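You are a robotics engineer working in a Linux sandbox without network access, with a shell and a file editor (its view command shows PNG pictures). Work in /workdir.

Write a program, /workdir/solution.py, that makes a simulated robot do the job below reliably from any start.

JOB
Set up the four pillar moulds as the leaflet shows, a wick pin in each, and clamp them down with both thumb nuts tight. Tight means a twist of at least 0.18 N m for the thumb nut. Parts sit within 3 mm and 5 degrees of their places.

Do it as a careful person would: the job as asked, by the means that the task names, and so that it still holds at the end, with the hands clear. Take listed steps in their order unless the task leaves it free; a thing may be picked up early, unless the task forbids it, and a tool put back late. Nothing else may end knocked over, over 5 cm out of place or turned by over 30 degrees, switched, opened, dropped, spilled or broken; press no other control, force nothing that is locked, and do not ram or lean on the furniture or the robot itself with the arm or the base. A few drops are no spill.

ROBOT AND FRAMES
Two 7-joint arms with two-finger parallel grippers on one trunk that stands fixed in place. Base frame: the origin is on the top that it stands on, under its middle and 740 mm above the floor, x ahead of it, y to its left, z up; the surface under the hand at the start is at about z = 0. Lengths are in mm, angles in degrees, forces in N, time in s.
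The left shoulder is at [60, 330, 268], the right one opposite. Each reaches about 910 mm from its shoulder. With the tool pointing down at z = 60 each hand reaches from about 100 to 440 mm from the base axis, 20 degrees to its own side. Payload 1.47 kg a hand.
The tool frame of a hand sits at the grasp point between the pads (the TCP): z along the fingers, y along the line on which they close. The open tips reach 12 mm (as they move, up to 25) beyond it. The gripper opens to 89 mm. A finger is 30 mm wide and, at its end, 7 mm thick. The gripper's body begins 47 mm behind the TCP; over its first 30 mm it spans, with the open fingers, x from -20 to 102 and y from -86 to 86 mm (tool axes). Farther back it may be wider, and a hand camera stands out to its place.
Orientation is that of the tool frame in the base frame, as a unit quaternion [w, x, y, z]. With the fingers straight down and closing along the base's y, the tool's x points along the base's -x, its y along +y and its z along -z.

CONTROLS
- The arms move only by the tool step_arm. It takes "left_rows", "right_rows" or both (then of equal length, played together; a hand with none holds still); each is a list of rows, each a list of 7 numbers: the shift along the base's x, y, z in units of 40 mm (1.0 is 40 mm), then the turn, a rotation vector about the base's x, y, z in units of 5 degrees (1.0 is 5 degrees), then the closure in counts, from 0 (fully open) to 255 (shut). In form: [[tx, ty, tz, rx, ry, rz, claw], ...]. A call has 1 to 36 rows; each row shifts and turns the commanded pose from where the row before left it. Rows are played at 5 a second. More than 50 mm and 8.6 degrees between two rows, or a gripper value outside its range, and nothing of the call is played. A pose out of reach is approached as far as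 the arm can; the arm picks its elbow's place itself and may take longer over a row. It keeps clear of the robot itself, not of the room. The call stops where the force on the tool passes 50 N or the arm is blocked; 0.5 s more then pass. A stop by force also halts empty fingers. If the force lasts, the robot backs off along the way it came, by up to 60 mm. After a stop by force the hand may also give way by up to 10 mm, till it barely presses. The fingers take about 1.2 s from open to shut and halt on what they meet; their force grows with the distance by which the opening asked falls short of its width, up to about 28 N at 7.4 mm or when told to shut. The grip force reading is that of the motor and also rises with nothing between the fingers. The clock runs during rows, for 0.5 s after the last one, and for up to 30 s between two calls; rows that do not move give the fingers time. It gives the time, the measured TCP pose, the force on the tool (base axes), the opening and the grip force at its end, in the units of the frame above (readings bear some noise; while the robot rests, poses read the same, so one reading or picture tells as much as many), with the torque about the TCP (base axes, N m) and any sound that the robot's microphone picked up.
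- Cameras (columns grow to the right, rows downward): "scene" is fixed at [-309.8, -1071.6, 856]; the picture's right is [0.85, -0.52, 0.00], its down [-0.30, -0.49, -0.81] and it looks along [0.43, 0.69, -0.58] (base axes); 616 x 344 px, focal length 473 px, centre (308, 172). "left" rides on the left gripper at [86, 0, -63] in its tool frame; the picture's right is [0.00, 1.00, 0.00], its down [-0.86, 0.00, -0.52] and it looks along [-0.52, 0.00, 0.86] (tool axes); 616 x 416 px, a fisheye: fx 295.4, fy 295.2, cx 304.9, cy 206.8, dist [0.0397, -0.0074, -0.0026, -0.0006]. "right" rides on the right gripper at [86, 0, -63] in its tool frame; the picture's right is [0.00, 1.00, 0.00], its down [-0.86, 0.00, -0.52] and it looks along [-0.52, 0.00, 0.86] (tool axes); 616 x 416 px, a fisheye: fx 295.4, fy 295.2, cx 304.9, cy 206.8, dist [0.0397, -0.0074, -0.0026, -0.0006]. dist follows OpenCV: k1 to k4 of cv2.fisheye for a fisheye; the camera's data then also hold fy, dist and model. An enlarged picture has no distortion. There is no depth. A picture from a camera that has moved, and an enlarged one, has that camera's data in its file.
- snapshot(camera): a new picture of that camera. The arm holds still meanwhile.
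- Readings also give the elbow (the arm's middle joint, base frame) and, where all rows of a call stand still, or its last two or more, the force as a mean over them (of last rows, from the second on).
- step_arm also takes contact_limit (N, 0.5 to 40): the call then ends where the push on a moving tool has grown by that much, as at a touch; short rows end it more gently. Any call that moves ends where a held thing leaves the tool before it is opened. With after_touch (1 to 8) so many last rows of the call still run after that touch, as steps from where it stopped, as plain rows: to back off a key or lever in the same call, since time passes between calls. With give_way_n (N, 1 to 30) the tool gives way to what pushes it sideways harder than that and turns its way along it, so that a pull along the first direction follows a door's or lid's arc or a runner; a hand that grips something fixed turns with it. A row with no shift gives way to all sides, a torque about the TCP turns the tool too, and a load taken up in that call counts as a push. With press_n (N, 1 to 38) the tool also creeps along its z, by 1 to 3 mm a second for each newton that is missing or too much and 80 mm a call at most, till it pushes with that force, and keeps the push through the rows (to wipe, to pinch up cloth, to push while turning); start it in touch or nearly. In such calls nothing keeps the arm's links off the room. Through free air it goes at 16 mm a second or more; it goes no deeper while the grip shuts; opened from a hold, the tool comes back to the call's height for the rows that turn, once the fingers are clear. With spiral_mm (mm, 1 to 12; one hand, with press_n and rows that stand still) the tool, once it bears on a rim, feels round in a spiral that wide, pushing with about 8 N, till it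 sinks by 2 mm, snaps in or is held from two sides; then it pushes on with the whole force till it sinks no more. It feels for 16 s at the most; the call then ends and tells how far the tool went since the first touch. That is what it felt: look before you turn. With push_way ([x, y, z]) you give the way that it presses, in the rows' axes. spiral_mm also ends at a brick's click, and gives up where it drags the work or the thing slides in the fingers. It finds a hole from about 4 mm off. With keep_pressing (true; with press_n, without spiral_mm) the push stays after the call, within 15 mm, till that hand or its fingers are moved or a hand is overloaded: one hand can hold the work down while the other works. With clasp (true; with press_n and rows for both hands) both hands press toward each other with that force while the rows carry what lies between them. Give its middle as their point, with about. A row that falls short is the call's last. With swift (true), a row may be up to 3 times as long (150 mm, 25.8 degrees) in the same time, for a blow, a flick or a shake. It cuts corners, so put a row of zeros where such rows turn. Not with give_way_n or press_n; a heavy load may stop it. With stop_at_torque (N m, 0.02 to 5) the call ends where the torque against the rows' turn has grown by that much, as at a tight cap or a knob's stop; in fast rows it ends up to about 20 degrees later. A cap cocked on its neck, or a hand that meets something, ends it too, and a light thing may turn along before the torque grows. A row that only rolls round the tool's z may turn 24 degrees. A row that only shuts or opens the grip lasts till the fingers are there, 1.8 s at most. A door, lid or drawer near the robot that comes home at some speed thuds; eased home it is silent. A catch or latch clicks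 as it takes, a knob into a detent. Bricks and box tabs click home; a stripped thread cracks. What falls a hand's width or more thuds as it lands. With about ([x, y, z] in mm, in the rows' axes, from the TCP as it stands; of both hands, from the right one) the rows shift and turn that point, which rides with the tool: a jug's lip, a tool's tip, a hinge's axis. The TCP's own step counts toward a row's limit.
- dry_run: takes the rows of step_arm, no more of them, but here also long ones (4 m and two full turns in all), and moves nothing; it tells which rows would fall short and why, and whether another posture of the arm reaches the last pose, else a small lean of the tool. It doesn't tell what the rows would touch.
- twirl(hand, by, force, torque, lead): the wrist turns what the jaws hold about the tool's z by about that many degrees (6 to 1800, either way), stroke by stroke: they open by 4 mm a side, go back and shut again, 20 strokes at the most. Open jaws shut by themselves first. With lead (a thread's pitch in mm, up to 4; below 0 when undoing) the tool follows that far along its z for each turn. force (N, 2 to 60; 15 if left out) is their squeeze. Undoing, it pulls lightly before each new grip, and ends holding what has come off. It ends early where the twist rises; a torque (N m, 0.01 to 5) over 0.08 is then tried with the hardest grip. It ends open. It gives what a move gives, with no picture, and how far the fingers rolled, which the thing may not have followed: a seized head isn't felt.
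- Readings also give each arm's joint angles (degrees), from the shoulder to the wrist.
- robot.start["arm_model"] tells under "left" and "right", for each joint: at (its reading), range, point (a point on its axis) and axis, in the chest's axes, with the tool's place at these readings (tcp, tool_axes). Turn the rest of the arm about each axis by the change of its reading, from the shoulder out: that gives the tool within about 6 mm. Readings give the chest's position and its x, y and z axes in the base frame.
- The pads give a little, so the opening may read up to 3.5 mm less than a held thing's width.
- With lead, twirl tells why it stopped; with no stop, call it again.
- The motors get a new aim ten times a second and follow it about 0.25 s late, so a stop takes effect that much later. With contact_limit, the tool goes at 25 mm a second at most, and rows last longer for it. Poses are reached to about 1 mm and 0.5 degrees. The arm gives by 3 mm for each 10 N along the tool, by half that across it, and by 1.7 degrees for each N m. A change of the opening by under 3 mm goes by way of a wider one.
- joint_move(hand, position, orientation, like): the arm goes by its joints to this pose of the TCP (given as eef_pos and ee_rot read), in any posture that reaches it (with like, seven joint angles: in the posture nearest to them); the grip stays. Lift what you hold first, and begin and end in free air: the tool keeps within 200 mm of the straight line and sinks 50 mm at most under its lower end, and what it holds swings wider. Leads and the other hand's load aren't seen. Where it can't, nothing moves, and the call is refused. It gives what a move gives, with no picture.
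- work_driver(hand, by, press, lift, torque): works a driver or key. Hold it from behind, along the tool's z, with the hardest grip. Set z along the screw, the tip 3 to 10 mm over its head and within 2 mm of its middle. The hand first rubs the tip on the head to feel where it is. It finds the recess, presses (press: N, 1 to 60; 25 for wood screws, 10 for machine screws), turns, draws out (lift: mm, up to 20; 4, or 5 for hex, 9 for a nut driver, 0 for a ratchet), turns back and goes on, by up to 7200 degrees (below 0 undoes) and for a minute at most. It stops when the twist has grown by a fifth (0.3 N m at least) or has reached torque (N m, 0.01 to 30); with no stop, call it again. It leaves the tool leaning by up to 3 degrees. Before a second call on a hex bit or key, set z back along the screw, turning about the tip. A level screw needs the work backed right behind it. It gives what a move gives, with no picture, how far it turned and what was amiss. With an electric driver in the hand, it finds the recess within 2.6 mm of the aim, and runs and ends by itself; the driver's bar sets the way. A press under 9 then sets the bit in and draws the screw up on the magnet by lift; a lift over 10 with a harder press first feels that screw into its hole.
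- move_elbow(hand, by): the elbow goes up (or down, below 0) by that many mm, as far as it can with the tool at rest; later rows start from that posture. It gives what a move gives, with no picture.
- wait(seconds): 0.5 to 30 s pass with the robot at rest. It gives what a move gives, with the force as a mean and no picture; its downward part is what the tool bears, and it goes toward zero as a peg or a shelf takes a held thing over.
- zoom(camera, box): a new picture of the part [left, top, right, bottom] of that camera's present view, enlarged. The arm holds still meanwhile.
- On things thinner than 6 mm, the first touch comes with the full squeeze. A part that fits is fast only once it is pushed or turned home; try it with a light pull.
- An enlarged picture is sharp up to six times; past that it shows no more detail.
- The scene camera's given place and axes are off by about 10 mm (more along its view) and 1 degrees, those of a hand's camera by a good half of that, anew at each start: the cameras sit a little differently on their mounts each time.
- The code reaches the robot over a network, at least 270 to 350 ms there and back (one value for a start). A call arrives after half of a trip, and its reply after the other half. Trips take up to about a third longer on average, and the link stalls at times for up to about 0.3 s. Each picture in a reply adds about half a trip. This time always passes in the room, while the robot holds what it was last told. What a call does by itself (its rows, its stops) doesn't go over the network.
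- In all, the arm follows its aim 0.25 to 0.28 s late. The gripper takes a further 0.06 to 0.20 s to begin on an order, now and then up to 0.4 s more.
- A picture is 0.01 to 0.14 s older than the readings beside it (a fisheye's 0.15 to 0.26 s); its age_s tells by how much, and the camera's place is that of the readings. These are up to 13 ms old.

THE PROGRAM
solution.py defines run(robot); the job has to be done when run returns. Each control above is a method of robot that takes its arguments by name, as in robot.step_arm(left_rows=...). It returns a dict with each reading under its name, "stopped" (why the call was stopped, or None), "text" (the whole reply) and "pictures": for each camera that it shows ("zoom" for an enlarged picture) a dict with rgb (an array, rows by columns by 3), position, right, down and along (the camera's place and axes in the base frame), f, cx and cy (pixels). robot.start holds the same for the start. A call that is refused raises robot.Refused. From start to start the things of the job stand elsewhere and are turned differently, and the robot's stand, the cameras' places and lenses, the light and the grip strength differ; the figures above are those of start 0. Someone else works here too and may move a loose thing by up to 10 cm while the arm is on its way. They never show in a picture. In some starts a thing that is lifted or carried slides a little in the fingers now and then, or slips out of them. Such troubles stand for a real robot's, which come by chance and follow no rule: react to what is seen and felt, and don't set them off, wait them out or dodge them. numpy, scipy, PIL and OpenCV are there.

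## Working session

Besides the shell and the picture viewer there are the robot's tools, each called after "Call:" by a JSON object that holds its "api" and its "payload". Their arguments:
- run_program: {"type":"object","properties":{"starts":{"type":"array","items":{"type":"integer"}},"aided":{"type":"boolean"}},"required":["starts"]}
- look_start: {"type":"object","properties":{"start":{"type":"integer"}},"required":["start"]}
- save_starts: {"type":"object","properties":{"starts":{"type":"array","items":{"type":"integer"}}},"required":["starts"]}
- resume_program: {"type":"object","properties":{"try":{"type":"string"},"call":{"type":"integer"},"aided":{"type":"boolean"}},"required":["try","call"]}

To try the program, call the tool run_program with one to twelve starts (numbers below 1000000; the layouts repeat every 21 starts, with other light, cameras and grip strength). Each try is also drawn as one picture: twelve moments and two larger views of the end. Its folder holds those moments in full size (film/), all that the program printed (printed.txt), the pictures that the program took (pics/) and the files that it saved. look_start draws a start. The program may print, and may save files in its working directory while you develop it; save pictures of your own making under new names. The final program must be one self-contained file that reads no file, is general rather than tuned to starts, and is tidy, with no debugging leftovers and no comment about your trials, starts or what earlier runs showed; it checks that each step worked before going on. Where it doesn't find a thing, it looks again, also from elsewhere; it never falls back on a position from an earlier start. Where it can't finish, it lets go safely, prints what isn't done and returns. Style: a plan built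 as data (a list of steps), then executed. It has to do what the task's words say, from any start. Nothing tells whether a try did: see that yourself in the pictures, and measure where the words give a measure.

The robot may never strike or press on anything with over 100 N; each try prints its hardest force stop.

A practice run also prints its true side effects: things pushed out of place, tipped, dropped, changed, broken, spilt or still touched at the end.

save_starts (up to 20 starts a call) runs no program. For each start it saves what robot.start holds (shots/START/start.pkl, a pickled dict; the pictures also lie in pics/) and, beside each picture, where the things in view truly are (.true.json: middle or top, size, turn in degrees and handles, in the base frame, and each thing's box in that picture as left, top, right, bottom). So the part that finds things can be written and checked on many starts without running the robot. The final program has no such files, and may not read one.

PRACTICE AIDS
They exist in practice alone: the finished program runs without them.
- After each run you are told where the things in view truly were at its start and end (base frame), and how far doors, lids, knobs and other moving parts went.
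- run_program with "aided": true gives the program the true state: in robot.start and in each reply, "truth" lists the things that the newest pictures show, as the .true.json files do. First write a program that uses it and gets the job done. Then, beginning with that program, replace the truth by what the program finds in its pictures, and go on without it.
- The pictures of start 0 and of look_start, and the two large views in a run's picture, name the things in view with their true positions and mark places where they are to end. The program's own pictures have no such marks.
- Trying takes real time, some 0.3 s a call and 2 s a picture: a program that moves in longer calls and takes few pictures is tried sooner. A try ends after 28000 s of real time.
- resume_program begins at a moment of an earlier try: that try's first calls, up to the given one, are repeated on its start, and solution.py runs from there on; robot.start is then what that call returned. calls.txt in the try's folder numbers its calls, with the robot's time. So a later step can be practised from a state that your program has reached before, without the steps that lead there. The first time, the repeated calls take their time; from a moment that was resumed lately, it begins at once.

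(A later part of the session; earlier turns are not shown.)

Call:
{"api": "run_program", "payload": {"starts": [154,147,148,152,153,160,161,163,165,167,170,158]}}

```text
start 154: the program ran to its end; ended at 1695 s after 786 calls; force stops 0; side effects: none; picture: runs/031_start154/film.png
truly, at the start (base frame, mm): mould base plate middle [368.0, 119.0, 70.0], turned -88.0 degrees; red mould foot middle [202.0, 80.0, 10.0], turned -48.0 degrees; wick pin middle [420.0, -157.0, 50.0], turned -78.0 degrees; widest mould tube middle [507.0, 343.0, 45.0], turned 57.0 degrees; red centring cap middle [357.0, -309.0, 7.0], turned -47.0 degrees; yellow mould foot middle [235.0, 215.0, 10.0], turned 154.0 degrees; wick pin middle [462.0, -220.0, 50.0], turned -78.0 degrees; wide mould tube middle [237.0, 320.0, 45.0], turned -6.0 degrees; yellow centring cap middle [638.0, -212.0, 7.0], turned -45.0 degrees; green mould foot middle [630.0, 360.0, 10.0], turned 2.0 degrees; wick pin middle [470.0, -149.0, 50.0], turned -53.0 degrees; slim mould tube middle [384.0, 366.0, 45.0], turned -119.0 degrees; green centring cap middle [262.0, -192.0, 7.0], turned -101.0 degrees; blue mould foot middle [310.0, 459.0, 10.0], turned -98.0 degrees; wick pin middle [443.0, -260.0, 50.0], turned -88.0 degrees; slimmest mould tube middle [173.0, -35.0, 45.0], turned -114.0 degrees
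truly, at the end (base frame, mm): mould base plate middle [367.0, 119.0, 70.0], turned -88.0 degrees; red mould foot middle [364.0, 219.0, 20.0], turned -66.0 degrees; widest mould tube middle [364.0, 219.0, 65.0], turned 39.0 degrees; red centring cap middle [364.0, 220.0, 109.0], turned -5.0 degrees; yellow mould foot middle [367.0, 145.0, 20.0], turned 137.0 degrees; wide mould tube middle [367.0, 146.0, 65.0], turned -64.0 degrees; yellow centring cap middle [366.0, 146.0, 109.0], turned 6.0 degrees; green mould foot middle [370.0, 77.0, 20.0], turned -36.0 degrees; slim mould tube middle [370.0, 77.0, 65.0], turned -167.0 degrees; green centring cap middle [371.0, 78.0, 109.0], turned -89.0 degrees; blue mould foot middle [372.0, 15.0, 20.0], turned -175.0 degrees; slimmest mould tube middle [372.0, 15.0, 65.0], turned -91.0 degrees; blue centring cap middle [373.0, 15.0, 109.0], turned 155.0 degrees; clamp bar middle [367.0, 119.0, 123.0], turned -88.0 degrees; thumb nut middle [361.0, 269.0, 139.0], turned 19.0 degrees; thumb nut middle [373.0, -31.0, 138.0], turned 168.0 degrees
The moulds are set up and clamped.

start 147: the program ran to its end; ended at 2472 s after 1216 calls; force stops 0; side effects: none; picture: runs/031_start147/film.png
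truly, at the start (base frame, mm): mould base plate middle [339.0, -93.0, 70.0], turned -94.0 degrees; red mould foot middle [330.0, 151.0, 10.0], turned 29.0 degrees; wick pin middle [387.0, -319.0, 50.0], turned -115.0 degrees; widest mould tube middle [207.0, -9.0, 45.0], turned -134.0 degrees; red centring cap middle [270.0, -345.0, 7.0], turned -76.0 degrees; wick pin middle [324.0, -435.0, 50.0], turned -62.0 degrees; wide mould tube middle [616.0, 164.0, 45.0], turned 18.0 degrees; yellow centring cap middle [108.0, -14.0, 7.0], turned 128.0 degrees; green mould foot middle [39.0, -122.0, 10.0], turned -9.0 degrees; wick pin middle [357.0, -393.0, 50.0], turned -94.0 degrees; slim mould tube middle [302.0, 283.0, 45.0], turned 84.0 degrees; green centring cap middle [489.0, -491.0, 7.0], turned -104.0 degrees; blue mould foot middle [87.0, 190.0, 10.0], turned -133.0 degrees; wick pin middle [433.0, -428.0, 50.0], turned -112.0 degrees; slimmest mould tube middle [500.0, 80.0, 45.0], turned 28.0 degrees; blue centring cap middle [346.0, -555.0, 7.0], turned 113.0 degrees
truly, at the end (base frame, mm): mould base plate middle [339.0, -93.0, 70.0], turned -94.0 degrees; red mould foot middle [346.0, 7.0, 20.0], turned -17.0 degrees; wick pin middle [345.0, 7.0, 65.0], turned 172.0 degrees; widest mould tube middle [345.0, 6.0, 65.0], turned -108.0 degrees; red centring cap middle [345.0, 5.0, 109.0], turned -18.0 degrees; yellow mould foot middle [341.0, -67.0, 20.0], turned -127.0 degrees; wick pin middle [338.0, -135.0, 65.0], turned 178.0 degrees; wide mould tube middle [341.0, -66.0, 65.0], turned 70.0 degrees; yellow centring cap middle [342.0, -66.0, 109.0], turned 29.0 degrees; green mould foot middle [337.0, -134.0, 20.0], turned -74.0 degrees; wick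 pin middle [341.0, -66.0, 65.0], turned -16.0 degrees; slim mould tube middle [338.0, -135.0, 65.0], turned 31.0 degrees; green centring cap middle [337.0, -137.0, 111.0], turned -49.0 degrees; blue mould foot middle [332.0, -196.0, 20.0], turned 42.0 degrees; wick pin middle [332.0, -197.0, 66.0], turned -61.0 degrees; slimmest mould tube middle [332.0, -197.0, 65.0], turned -6.0 degrees
set in the foot of the red mould: the red foot is not where it was
set in the pin of the red mould: the pin does not sit well in the fingers
set in the pin of the yellow mould: the pin does not sit well in the fingers
set in the pin of the yellow mould: the pin does not sit well in the fingers
set in the pin of the yellow mould: the pin does not sit well in the fingers
set in the pin of the green mould: the pin does not sit well in the fingers
set in the pin of the green mould: the pin does not sit well in the fingers
set in the pin of the green mould: the right arm did not get through (stopped in row 12 (right hand): the held thing left the tool; the commanded pose is now the measured one)
set in the pin of the green mould: the left arm did not get through (stopped in row 11 (left hand): the held thing left the tool; the commanded pose is now the measured one)
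set in the pin of the blue mould: the pin does not sit well in the fingers
set in the cap of the yellow mould: the yellow cap is not where it was
set in the cap of the yellow mould: the right arm did not get through (stopped in row 11 (right hand): the held thing left the tool; the commanded pose is now the measured one)
set in the cap of the yellow mould: the yellow cap is not on its seat
set in the cap of the green mould: the green cap would not go in
set in the cap of the green mould: there is no place to put the green cap down
set in the cap of the green mould: there is no place to put the green cap down
set in the cap of the green mould: there is no place to put the green cap down
set in the cap of the green mould: there is no place to put the green cap down
set in the cap of the green mould: there is no place to put the green cap down
Stopped: could not set in the cap of the green mould.
While clearing away: there is no place to put the green cap down.
Not done: set in the cap of the green mould; set in the cap of the blue mould; set in the bar; screw on the nut at the red end; run down the nut at the red end; screw on the nut at the blue end; run down the nut at the blue end; tighten the nut at the blue end; tighten the nut at the red end.

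start 148: the program ran to its end; ended at 1852 s after 878 calls; force stops 0; side effects: carousel fir tipped; carousel fir was pushed out of place; picture: runs/031_start148/film.png
truly, at the start (base frame, mm): mould base plate middle [394.0, 106.0, 70.0], turned -96.0 degrees; red mould foot middle [454.0, 351.0, 10.0], turned 176.0 degrees; wick pin middle [389.0, -92.0, 50.0], turned -90.0 degrees; widest mould tube middle [526.0, 352.0, 45.0], turned -85.0 degrees; red centring cap middle [292.0, -189.0, 7.0], turned -53.0 degrees; yellow mould foot middle [213.0, 351.0, 10.0], turned -87.0 degrees; wick pin middle [424.0, -184.0, 50.0], turned -59.0 degrees; wide mould tube middle [426.0, 457.0, 45.0], turned -36.0 degrees; yellow centring cap middle [276.0, 113.0, 7.0], turned -71.0 degrees; green mould foot middle [366.0, 348.0, 10.0], turned -36.0 degrees; wick pin middle [503.0, -122.0, 50.0], turned -119.0 degrees; slim mould tube middle [70.0, 227.0, 45.0], turned 177.0 degrees; green centring cap middle [262.0, 16.0, 7.0], turned -146.0 degrees; blue mould foot middle [351.0, 453.0, 10.0], turned -27.0 degrees; wick pin middle [511.0, -178.0, 50.0], turned -61.0 degrees; slimmest mould tube middle [236.0, 184.0, 45.0], turned 78.0 degrees
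truly, at the end (base frame, mm): mould base plate middle [393.0, 106.0, 70.0], turned -97.0 degrees; red mould foot middle [404.0, 205.0, 20.0], turned 179.0 degrees; widest mould tube middle [404.0, 205.0, 65.0], turned -112.0 degrees; red centring cap middle [403.0, 205.0, 109.0], turned -19.0 degrees; yellow mould foot middle [395.0, 131.0, 20.0], turned -119.0 degrees; wide mould tube middle [395.0, 131.0, 65.0], turned -12.0 degrees; yellow centring cap middle [395.0, 130.0, 109.0], turned -49.0 degrees; green mould foot middle [388.0, 65.0, 20.0], turned -73.0 degrees; slim mould tube middle [388.0, 65.0, 65.0], turned -160.0 degrees; green centring cap middle [388.0, 65.0, 109.0], turned -123.0 degrees; blue mould foot middle [381.0, 3.0, 20.0], turned -112.0 degrees; slimmest mould tube middle [380.0, 4.0, 65.0], turned 72.0 degrees; blue centring cap middle [380.0, 4.0, 109.0], turned -22.0 degrees; clamp bar middle [393.0, 105.0, 123.0], turned -97.0 degrees; thumb nut middle [375.0, -43.0, 138.0], turned 102.0 degrees; grooved post middle [149.0, -544.0, 84.0], turned -90.0 degrees
set in the foot of the yellow mould: the yellow foot is not where it was
set in the pin of the green mould: the left arm did not get through (stopped in row 7 (left hand): the held thing left the tool; the commanded pose is now the measured one)
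set in the tube of the yellow mould: the left arm did not get through (stopped in row 8 (left hand): the held thing left the tool; the commanded pose is now the measured one)
The moulds are set up and clamped.

start 152: the program ran to its end; ended at 1711 s after 845 calls; force stops 0; side effects: none; picture: runs/031_start152/film.png
truly, at the start (base frame, mm): mould base plate middle [341.0, 174.0, 70.0], turned -89.0 degrees; red mould foot middle [306.0, 388.0, 10.0], turned -82.0 degrees; wick pin middle [380.0, -49.0, 50.0], turned -83.0 degrees; widest mould tube middle [216.0, 356.0, 45.0], turned -129.0 degrees; red centring cap middle [63.0, -91.0, 7.0], turned 160.0 degrees; wick pin middle [357.0, -184.0, 50.0], turned -112.0 degrees; wide mould tube middle [389.0, 433.0, 45.0], turned -121.0 degrees; yellow centring cap middle [522.0, -193.0, 7.0], turned -77.0 degrees; green mould foot middle [182.0, 232.0, 10.0], turned -76.0 degrees; wick pin middle [425.0, -91.0, 50.0], turned -58.0 degrees; slim mould tube middle [469.0, 461.0, 45.0], turned -127.0 degrees; green centring cap middle [167.0, 65.0, 7.0], turned -68.0 degrees; blue mould foot middle [309.0, 479.0, 10.0], turned -160.0 degrees; wick pin middle [413.0, -144.0, 50.0], turned -67.0 degrees; slimmest mould tube middle [228.0, 147.0, 45.0], turned 106.0 degrees; blue centring cap middle [239.0, -132.0, 7.0], turned -162.0 degrees
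truly, at the end (base frame, mm): mould base plate middle [340.0, 174.0, 70.0], turned -89.0 degrees; red mould foot middle [338.0, 274.0, 20.0], turned -98.0 degrees; widest mould tube middle [337.0, 273.0, 65.0], turned 172.0 degrees; red centring cap middle [337.0, 273.0, 109.0], turned -99.0 degrees; yellow mould foot middle [340.0, 200.0, 20.0], turned 48.0 degrees; wide mould tube middle [340.0, 200.0, 65.0], turned -160.0 degrees; yellow centring cap middle [341.0, 200.0, 109.0], turned 4.0 degrees; green mould foot middle [341.0, 132.0, 20.0], turned -117.0 degrees; slim mould tube middle [341.0, 132.0, 65.0], turned 173.0 degrees; green centring cap middle [341.0, 132.0, 109.0], turned -38.0 degrees; blue mould foot middle [341.0, 71.0, 20.0], turned 112.0 degrees; slimmest mould tube middle [341.0, 72.0, 65.0], turned 116.0 degrees; blue centring cap middle [341.0, 72.0, 109.0], turned -167.0 degrees; clamp bar middle [341.0, 174.0, 123.0], turned -89.0 degrees; thumb nut middle [341.0, 24.0, 138.0], turned -83.0 degrees; thumb nut middle [338.0, 324.0, 139.0], turned 96.0 degrees
set in the cap of the blue mould: the left arm did not get through (stopped in row 10 (left hand): the held thing left the tool; the commanded pose is now the measured one)
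The moulds are set up and clamped.

start 153: the program ran to its end; ended at 1925 s after 886 calls; force stops 0; side effects: none; picture: runs/031_start153/film.png
truly, at the start (base frame, mm): mould base plate middle [389.0, 192.0, 70.0], turned -95.0 degrees; red mould foot middle [247.0, 152.0, 10.0], turned 6.0 degrees; wick pin middle [388.0, -112.0, 50.0], turned -64.0 degrees; widest mould tube middle [537.0, 394.0, 45.0], turned -65.0 degrees; red centring cap middle [420.0, -259.0, 7.0], turned -60.0 degrees; yellow mould foot middle [326.0, 544.0, 10.0], turned -114.0 degrees; wick pin middle [335.0, -41.0, 50.0], turned -126.0 degrees; wide mould tube middle [661.0, 446.0, 45.0], turned -28.0 degrees; yellow centring cap middle [119.0, 4.0, 7.0], turned -163.0 degrees; green mould foot middle [499.0, 500.0, 10.0], turned 172.0 degrees; wick pin middle [455.0, -136.0, 50.0], turned -122.0 degrees; slim mould tube middle [415.0, 421.0, 45.0], turned 58.0 degrees; green centring cap middle [247.0, -242.0, 7.0], turned 144.0 degrees; blue mould foot middle [248.0, 330.0, 10.0], turned 85.0 degrees; wick pin middle [495.0, -189.0, 50.0], turned -98.0 degrees; slimmest mould tube middle [325.0, 457.0, 45.0], turned -112.0 degrees
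truly, at the end (base frame, mm): mould base plate middle [387.0, 190.0, 70.0], turned -95.0 degrees; red mould foot middle [395.0, 289.0, 20.0], turned 4.0 degrees; widest mould tube middle [395.0, 288.0, 65.0], turned -77.0 degrees; red centring cap middle [395.0, 289.0, 109.0], turned -6.0 degrees; yellow mould foot middle [389.0, 216.0, 20.0], turned -171.0 degrees; wide mould tube middle [390.0, 215.0, 65.0], turned -64.0 degrees; yellow centring cap middle [390.0, 215.0, 109.0], turned -68.0 degrees; green mould foot middle [384.0, 148.0, 20.0], turned 125.0 degrees; slim mould tube middle [384.0, 148.0, 65.0], turned 3.0 degrees; green centring cap middle [384.0, 147.0, 109.0], turned 178.0 degrees; blue mould foot middle [378.0, 86.0, 20.0], turned 99.0 degrees; slimmest mould tube middle [379.0, 86.0, 65.0], turned -177.0 degrees; blue centring cap middle [378.0, 85.0, 109.0], turned 53.0 degrees; clamp bar middle [387.0, 189.0, 123.0], turned -95.0 degrees; thumb nut middle [374.0, 40.0, 138.0], turned 132.0 degrees; thumb nut middle [399.0, 339.0, 139.0], turned -111.0 degrees
set in the foot of the green mould: the green foot is not where it was
set in the pin of the red mould: the pin does not sit well in the fingers
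The moulds are set up and clamped.

start 160: the program ran to its end; ended at 1499 s after 729 calls; force stops 0; side effects: none; picture: runs/031_start160/film.png
truly, at the start (base frame, mm): mould base plate middle [327.0, 131.0, 70.0], turned 85.0 degrees; red mould foot middle [283.0, 544.0, 10.0], turned -147.0 degrees; wick pin middle [339.0, -99.0, 50.0], turned -60.0 degrees; widest mould tube middle [314.0, 364.0, 45.0], turned -51.0 degrees; red centring cap middle [291.0, -271.0, 7.0], turned 48.0 degrees; yellow mould foot middle [597.0, 423.0, 10.0], turned 18.0 degrees; wick pin middle [272.0, -94.0, 50.0], turned -63.0 degrees; wide mould tube middle [573.0, 510.0, 45.0], turned 123.0 degrees; yellow centring cap middle [165.0, 85.0, 7.0], turned -158.0 degrees; green mould foot middle [191.0, 168.0, 10.0], turned -117.0 degrees; wick pin middle [349.0, -152.0, 50.0], turned -100.0 degrees; slim mould tube middle [405.0, 440.0, 45.0], turned -110.0 degrees; green centring cap middle [454.0, -149.0, 7.0], turned 96.0 degrees; blue mould foot middle [203.0, 363.0, 10.0], turned -39.0 degrees; wick pin middle [434.0, -63.0, 50.0], turned -99.0 degrees; slimmest mould tube middle [243.0, 437.0, 45.0], turned 11.0 degrees
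truly, at the end (base frame, mm): mould base plate middle [325.0, 133.0, 70.0], turned 85.0 degrees; red mould foot middle [317.0, 33.0, 20.0], turned 121.0 degrees; widest mould tube middle [316.0, 32.0, 65.0], turned -115.0 degrees; red centring cap middle [316.0, 32.0, 109.0], turned 82.0 degrees; yellow mould foot middle [323.0, 106.0, 20.0], turned -116.0 degrees; wide mould tube middle [324.0, 106.0, 65.0], turned 57.0 degrees; yellow centring cap middle [323.0, 106.0, 109.0], turned -143.0 degrees; green mould foot middle [329.0, 174.0, 20.0], turned -131.0 degrees; slim mould tube middle [329.0, 174.0, 65.0], turned -155.0 degrees; green centring cap middle [328.0, 174.0, 109.0], turned 111.0 degrees; blue mould foot middle [334.0, 237.0, 20.0], turned -84.0 degrees; slimmest mould tube middle [334.0, 237.0, 65.0], turned -43.0 degrees; blue centring cap middle [334.0, 237.0, 109.0], turned 21.0 degrees; clamp bar middle [325.0, 133.0, 123.0], turned -95.0 degrees; thumb nut middle [337.0, 282.0, 138.0], turned 68.0 degrees; yellow glass pane middle [259.0, -499.0, 69.0], turned 0.0 degrees
The moulds are set up and clamped.

start 161: the program ran to its end; ended at 1536 s after 715 calls; force stops 0; side effects: none; picture: runs/031_start161/film.png
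truly, at the start (base frame, mm): mould base plate middle [328.0, 174.0, 70.0], turned -88.0 degrees; red mould foot middle [517.0, 527.0, 10.0], turned -176.0 degrees; wick pin middle [277.0, -105.0, 50.0], turned -68.0 degrees; widest mould tube middle [283.0, 457.0, 45.0], turned -125.0 degrees; red centring cap middle [388.0, -301.0, 7.0], turned 126.0 degrees; yellow mould foot middle [84.0, 191.0, 10.0], turned 7.0 degrees; wick pin middle [407.0, -113.0, 50.0], turned -62.0 degrees; wide mould tube middle [208.0, 289.0, 45.0], turned -166.0 degrees; yellow centring cap middle [199.0, 171.0, 7.0], turned -173.0 degrees; green mould foot middle [304.0, 568.0, 10.0], turned 96.0 degrees; wick pin middle [442.0, -30.0, 50.0], turned -58.0 degrees; slim mould tube middle [140.0, 456.0, 45.0], turned 124.0 degrees; green centring cap middle [503.0, -236.0, 7.0], turned 76.0 degrees; blue mould foot middle [186.0, 519.0, 10.0], turned 9.0 degrees; wick pin middle [414.0, -181.0, 50.0], turned -98.0 degrees; slimmest mould tube middle [123.0, 96.0, 45.0], turned -4.0 degrees
truly, at the end (base frame, mm): mould base plate middle [327.0, 175.0, 70.0], turned -87.0 degrees; red mould foot middle [322.0, 275.0, 20.0], turned 147.0 degrees; widest mould tube middle [321.0, 276.0, 65.0], turned -172.0 degrees; red centring cap middle [322.0, 276.0, 109.0], turned 179.0 degrees; yellow mould foot middle [325.0, 200.0, 20.0], turned 19.0 degrees; wide mould tube middle [324.0, 200.0, 65.0], turned 167.0 degrees; yellow centring cap middle [324.0, 201.0, 109.0], turned 171.0 degrees; green mould foot middle [328.0, 133.0, 20.0], turned -31.0 degrees; clamp bar middle [327.0, 174.0, 123.0], turned -87.0 degrees; thumb nut middle [334.0, 25.0, 138.0], turned -158.0 degrees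; thumb nut middle [320.0, 325.0, 139.0], turned -19.0 degrees; candle block middle [219.0, 735.0, 13.0], turned -90.0 degrees; yellow glass pane middle [259.0, -499.0, 69.0], turned 0.0 degrees; grooved post middle [99.0, -494.0, 84.0], turned -90.0 degrees; brass candle socket middle [299.0, 701.0, 15.0], turned -90.0 degrees; brass candle socket middle [299.0, 639.0, 15.0], turned -90.0 degrees
The moulds are set up and clamped.

start 163: the program ran to its end; ended at 1630 s after 770 calls; force stops 0; side effects: none; picture: runs/031_start163/film.png
truly, at the start (base frame, mm): mould base plate middle [376.0, 129.0, 70.0], turned -90.0 degrees; red mould foot middle [380.0, 362.0, 10.0], turned 7.0 degrees; wick pin middle [456.0, -137.0, 50.0], turned -82.0 degrees; widest mould tube middle [645.0, 366.0, 45.0], turned -49.0 degrees; red centring cap middle [280.0, -134.0, 7.0], turned -62.0 degrees; yellow mould foot middle [282.0, 515.0, 10.0], turned -12.0 degrees; wick pin middle [441.0, -228.0, 50.0], turned -83.0 degrees; wide mould tube middle [185.0, 363.0, 45.0], turned -59.0 degrees; yellow centring cap middle [659.0, -188.0, 7.0], turned -166.0 degrees; green mould foot middle [139.0, 51.0, 10.0], turned -38.0 degrees; wick pin middle [497.0, -100.0, 50.0], turned -98.0 degrees; slim mould tube middle [295.0, 407.0, 45.0], turned -15.0 degrees; green centring cap middle [277.0, -15.0, 7.0], turned -76.0 degrees; blue mould foot middle [247.0, 173.0, 10.0], turned -90.0 degrees; wick pin middle [514.0, -210.0, 50.0], turned -67.0 degrees; slimmest mould tube middle [252.0, 288.0, 45.0], turned -34.0 degrees
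truly, at the end (base frame, mm): mould base plate middle [375.0, 129.0, 70.0], turned -91.0 degrees; red mould foot middle [376.0, 229.0, 20.0], turned -13.0 degrees; widest mould tube middle [377.0, 230.0, 65.0], turned -79.0 degrees; red centring cap middle [377.0, 230.0, 109.0], turned -13.0 degrees; yellow mould foot middle [376.0, 155.0, 20.0], turned 7.0 degrees; wide mould tube middle [376.0, 155.0, 65.0], turned -130.0 degrees; green mould foot middle [374.0, 88.0, 20.0], turned 2.0 degrees; slim mould tube middle [375.0, 87.0, 65.0], turned -86.0 degrees; blue mould foot middle [374.0, 25.0, 20.0], turned -50.0 degrees; slimmest mould tube middle [374.0, 25.0, 65.0], turned -64.0 degrees; blue centring cap middle [374.0, 25.0, 109.0], turned -26.0 degrees; clamp bar middle [375.0, 129.0, 123.0], turned 90.0 degrees; thumb nut middle [377.0, 279.0, 139.0], turned -58.0 degrees; thumb nut middle [374.0, -21.0, 138.0], turned 24.0 degrees; grooved post middle [149.0, -544.0, 84.0], turned -90.0 degrees; small red candle middle [269.0, 710.0, 47.0], turned -90.0 degrees
The moulds are set up and clamped.

start 165: the program ran to its end; ended at 2322 s after 1088 calls; force stops 0; side effects: none; picture: runs/031_start165/film.png
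truly, at the start (base frame, mm): mould base plate middle [387.0, 89.0, 70.0], turned -87.0 degrees; red mould foot middle [270.0, 241.0, 10.0], turned -93.0 degrees; wick pin middle [370.0, -148.0, 50.0], turned -118.0 degrees; widest mould tube middle [402.0, 334.0, 45.0], turned 49.0 degrees; red centring cap middle [250.0, -121.0, 7.0], turned 115.0 degrees; yellow mould foot middle [162.0, 267.0, 10.0], turned -58.0 degrees; wick pin middle [422.0, -236.0, 50.0], turned -77.0 degrees; wide mould tube middle [533.0, 462.0, 45.0], turned -135.0 degrees; yellow centring cap middle [286.0, 26.0, 7.0], turned -105.0 degrees; green mould foot middle [277.0, 159.0, 10.0], turned 54.0 degrees; wick pin middle [455.0, -165.0, 50.0], turned -78.0 degrees; slim mould tube middle [497.0, 389.0, 45.0], turned 12.0 degrees; green centring cap middle [642.0, -217.0, 7.0], turned -164.0 degrees; blue mould foot middle [255.0, 515.0, 10.0], turned 6.0 degrees; wick pin middle [483.0, -89.0, 50.0], turned -70.0 degrees; slimmest mould tube middle [95.0, 125.0, 45.0], turned -15.0 degrees
truly, at the end (base frame, mm): mould base plate middle [385.0, 90.0, 70.0], turned -87.0 degrees; red mould foot middle [380.0, 189.0, 20.0], turned -92.0 degrees; widest mould tube middle [380.0, 188.0, 65.0], turned -4.0 degrees; red centring cap middle [381.0, 188.0, 109.0], turned 176.0 degrees; yellow mould foot middle [384.0, 115.0, 20.0], turned -123.0 degrees; wide mould tube middle [384.0, 115.0, 65.0], turned -172.0 degrees; yellow centring cap middle [384.0, 114.0, 109.0], turned -82.0 degrees; green mould foot middle [388.0, 47.0, 20.0], turned 47.0 degrees; slim mould tube middle [388.0, 47.0, 65.0], turned -50.0 degrees; green centring cap middle [388.0, 48.0, 109.0], turned -111.0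 degrees; blue mould foot middle [391.0, -14.0, 20.0], turned 51.0 degrees; slimmest mould tube middle [391.0, -13.0, 65.0], turned 28.0 degrees; blue centring cap middle [390.0, -13.0, 109.0], turned -9.0 degrees; clamp bar middle [385.0, 90.0, 123.0], turned -87.0 degrees; thumb nut middle [393.0, -60.0, 138.0], turned -133.0 degrees; thumb nut middle [377.0, 239.0, 139.0], turned -180.0 degrees
set in the foot of the blue mould: the left arm did not get through (stopped in row 1 (left hand): the held thing left the tool; the commanded pose is now the measured one)
set in the pin of the green mould: the pin does not sit well in the fingers
set in the pin of the green mould: the pin is not where it was
set in the pin of the blue mould: the left arm did not get through (stopped in row 10 (left hand): the held thing left the tool; the commanded pose is now the measured one)
set in the tube of the red mould: the left arm did not get through (stopped in row 11 (left hand): the held thing left the tool; the commanded pose is now the measured one)
set in the tube of the red mould: the right arm did not get through (stopped in row 11 (right hand): the held thing left the tool; the commanded pose is now the measured one)
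The moulds are set up and clamped.

start 167: the program ran to its end; ended at 1748 s after 835 calls; force stops 0; side effects: none; picture: runs/031_start167/film.png
truly, at the start (base frame, mm): mould base plate middle [379.0, -83.0, 70.0], turned -93.0 degrees; red mould foot middle [133.0, 217.0, 10.0], turned 57.0 degrees; wick pin middle [430.0, -304.0, 50.0], turned -68.0 degrees; widest mould tube middle [468.0, 156.0, 45.0], turned -112.0 degrees; red centring cap middle [239.0, -423.0, 7.0], turned 52.0 degrees; yellow mould foot middle [379.0, 232.0, 10.0], turned -67.0 degrees; wick pin middle [366.0, -418.0, 50.0], turned -72.0 degrees; wide mould tube middle [577.0, 174.0, 45.0], turned 18.0 degrees; yellow centring cap middle [401.0, -520.0, 7.0], turned 136.0 degrees; green mould foot middle [142.0, 123.0, 10.0], turned -8.0 degrees; wick pin middle [494.0, -318.0, 50.0], turned -59.0 degrees; slim mould tube middle [575.0, 272.0, 45.0], turned 46.0 degrees; green centring cap middle [180.0, -142.0, 7.0], turned -137.0 degrees; blue mould foot middle [226.0, 286.0, 10.0], turned 133.0 degrees; wick pin middle [454.0, -404.0, 50.0], turned -64.0 degrees; slimmest mould tube middle [309.0, 124.0, 45.0], turned -99.0 degrees
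truly, at the end (base frame, mm): mould base plate middle [378.0, -83.0, 70.0], turned -94.0 degrees; red mould foot middle [384.0, 16.0, 20.0], turned 66.0 degrees; widest mould tube middle [385.0, 17.0, 65.0], turned -117.0 degrees; red centring cap middle [385.0, 16.0, 109.0], turned 129.0 degrees; yellow mould foot middle [380.0, -57.0, 20.0], turned -90.0 degrees; wick pin middle [384.0, 16.0, 65.0], turned -19.0 degrees; wide mould tube middle [379.0, -57.0, 65.0], turned -15.0 degrees; yellow centring cap middle [380.0, -57.0, 109.0], turned -157.0 degrees; green mould foot middle [375.0, -125.0, 20.0], turned 9.0 degrees; slim mould tube middle [374.0, -126.0, 65.0], turned 2.0 degrees; green centring cap middle [375.0, -126.0, 109.0], turned -169.0 degrees; blue mould foot middle [372.0, -187.0, 20.0], turned -166.0 degrees; slimmest mould tube middle [373.0, -186.0, 65.0], turned -112.0 degrees; blue centring cap middle [373.0, -187.0, 109.0], turned 102.0 degrees; clamp bar middle [379.0, -83.0, 123.0], turned -93.0 degrees; thumb nut middle [369.0, -233.0, 138.0], turned -17.0 degrees
set in the foot of the yellow mould: the left arm did not get through (stopped in row 7 (left hand): the held thing left the tool; the commanded pose is now the measured one)
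set in the foot of the blue mould: the left arm did not get through (stopped in row 11 (left hand): the held thing left the tool; the commanded pose is now the measured one)
The moulds are set up and clamped.

start 170: the program ran to its end; ended at 2107 s after 1047 calls; force stops 0; side effects: none; picture: runs/031_start170/film.png
truly, at the start (base frame, mm): mould base plate middle [252.0, 67.0, 70.0], turned -90.0 degrees; red mould foot middle [98.0, 460.0, 10.0], turned -56.0 degrees; wick pin middle [262.0, -205.0, 50.0], turned -74.0 degrees; widest mould tube middle [471.0, 347.0, 45.0], turned -61.0 degrees; red centring cap middle [132.0, 114.0, 7.0], turned 63.0 degrees; yellow mould foot middle [179.0, 356.0, 10.0], turned 6.0 degrees; wick pin middle [341.0, -198.0, 50.0], turned -112.0 degrees; wide mould tube middle [298.0, 311.0, 45.0], turned -158.0 degrees; yellow centring cap middle [131.0, -64.0, 7.0], turned 112.0 degrees; green mould foot middle [22.0, 225.0, 10.0], turned -32.0 degrees; wick pin middle [389.0, -131.0, 50.0], turned -102.0 degrees; slim mould tube middle [369.0, 401.0, 45.0], turned -58.0 degrees; green centring cap middle [218.0, -279.0, 7.0], turned -107.0 degrees; blue mould foot middle [438.0, 273.0, 10.0], turned 96.0 degrees; wick pin middle [341.0, -259.0, 50.0], turned -58.0 degrees; slimmest mould tube middle [161.0, 261.0, 45.0], turned 104.0 degrees
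truly, at the end (base frame, mm): mould base plate middle [250.0, 68.0, 70.0], turned -89.0 degrees; red mould foot middle [248.0, 168.0, 20.0], turned 157.0 degrees; widest mould tube middle [248.0, 168.0, 65.0], turned -100.0 degrees; red centring cap middle [248.0, 168.0, 109.0], turned 93.0 degrees; yellow mould foot middle [251.0, 93.0, 20.0], turned -93.0 degrees; wide mould tube middle [251.0, 93.0, 65.0], turned -164.0 degrees; yellow centring cap middle [251.0, 93.0, 109.0], turned 134.0 degrees; green mould foot middle [251.0, 26.0, 20.0], turned -14.0 degrees; slim mould tube middle [252.0, 26.0, 65.0], turned -141.0 degrees; blue mould foot middle [253.0, -36.0, 20.0], turned 16.0 degrees; slimmest mould tube middle [253.0, -36.0, 65.0], turned 175.0 degrees; blue centring cap middle [253.0, -36.0, 109.0], turned 105.0 degrees; clamp bar middle [251.0, 67.0, 123.0], turned -89.0 degrees; thumb nut middle [248.0, 218.0, 138.0], turned 143.0 degrees; thumb nut middle [252.0, -82.0, 138.0], turned 37.0 degrees; yellow glass pane middle [209.0, -599.0, 69.0], turned 0.0 degrees
set in the foot of the green mould: the left arm did not get through (stopped in row 8 (left hand): the held thing left the tool; the commanded pose is now the measured one)
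set in the pin of the yellow mould: the pin is not on its seat
set in the tube of the yellow mould: the left arm did not get through (stopped in row 8 (left hand): the held thing left the tool; the commanded pose is now the measured one)
The moulds are set up and clamped.

start 158: the program ran to its end; ended at 1958 s after 966 calls; force stops 0; side effects: none; picture: runs/031_start158/film.png
truly, at the start (base frame, mm): mould base plate middle [303.0, -13.0, 70.0], turned -89.0 degrees; red mould foot middle [171.0, 232.0, 10.0], turned 98.0 degrees; wick pin middle [326.0, -264.0, 50.0], turned -68.0 degrees; widest mould tube middle [401.0, 211.0, 45.0], turned -152.0 degrees; red centring cap middle [260.0, -281.0, 7.0], turned -83.0 degrees; yellow mould foot middle [105.0, 110.0, 10.0], turned 18.0 degrees; wick pin middle [410.0, -180.0, 50.0], turned -113.0 degrees; wide mould tube middle [321.0, 309.0, 45.0], turned 76.0 degrees; yellow centring cap middle [243.0, -388.0, 7.0], turned -141.0 degrees; green mould foot middle [262.0, 417.0, 10.0], turned -118.0 degrees; wick pin middle [386.0, -249.0, 50.0], turned -81.0 degrees; slim mould tube middle [154.0, 419.0, 45.0], turned -27.0 degrees; green centring cap middle [522.0, -369.0, 7.0], turned 68.0 degrees; blue mould foot middle [528.0, 275.0, 10.0], turned -167.0 degrees; wick pin middle [483.0, -285.0, 50.0], turned -81.0 degrees; slimmest mould tube middle [286.0, 212.0, 45.0], turned -169.0 degrees
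truly, at the end (base frame, mm): mould base plate middle [301.0, -12.0, 70.0], turned -89.0 degrees; red mould foot middle [299.0, 89.0, 20.0], turned 69.0 degrees; widest mould tube middle [299.0, 89.0, 65.0], turned -141.0 degrees; red centring cap middle [299.0, 89.0, 109.0], turned -2.0 degrees; yellow mould foot middle [301.0, 14.0, 20.0], turned 37.0 degrees; wide mould tube middle [300.0, 14.0, 65.0], turned 37.0 degrees; green mould foot middle [302.0, -54.0, 20.0], turned 120.0 degrees; slim mould tube middle [301.0, -55.0, 65.0], turned -115.0 degrees; green centring cap middle [302.0, -55.0, 109.0], turned 120.0 degrees; blue mould foot middle [303.0, -116.0, 20.0], turned 134.0 degrees; slimmest mould tube middle [303.0, -116.0, 65.0], turned 151.0 degrees; blue centring cap middle [303.0, -116.0, 109.0], turned 31.0 degrees; clamp bar middle [301.0, -11.0, 123.0], turned -89.0 degrees; thumb nut middle [298.0, 138.0, 138.0], turned 10.0 degrees; thumb nut middle [304.0, -162.0, 138.0], turned 155.0 degrees; grooved post middle [99.0, -644.0, 84.0], turned -90.0 degrees
set in the pin of the red mould: the left arm did not get through (stopped in row 9 (left hand): the held thing left the tool; the commanded pose is now the measured one)
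set in the pin of the green mould: the pin does not sit well in the fingers
set in the bar: the right arm did not get through (stopped in row 11 (right hand): the held thing left the tool; the commanded pose is now the measured one)
The moulds are set up and clamped.
```

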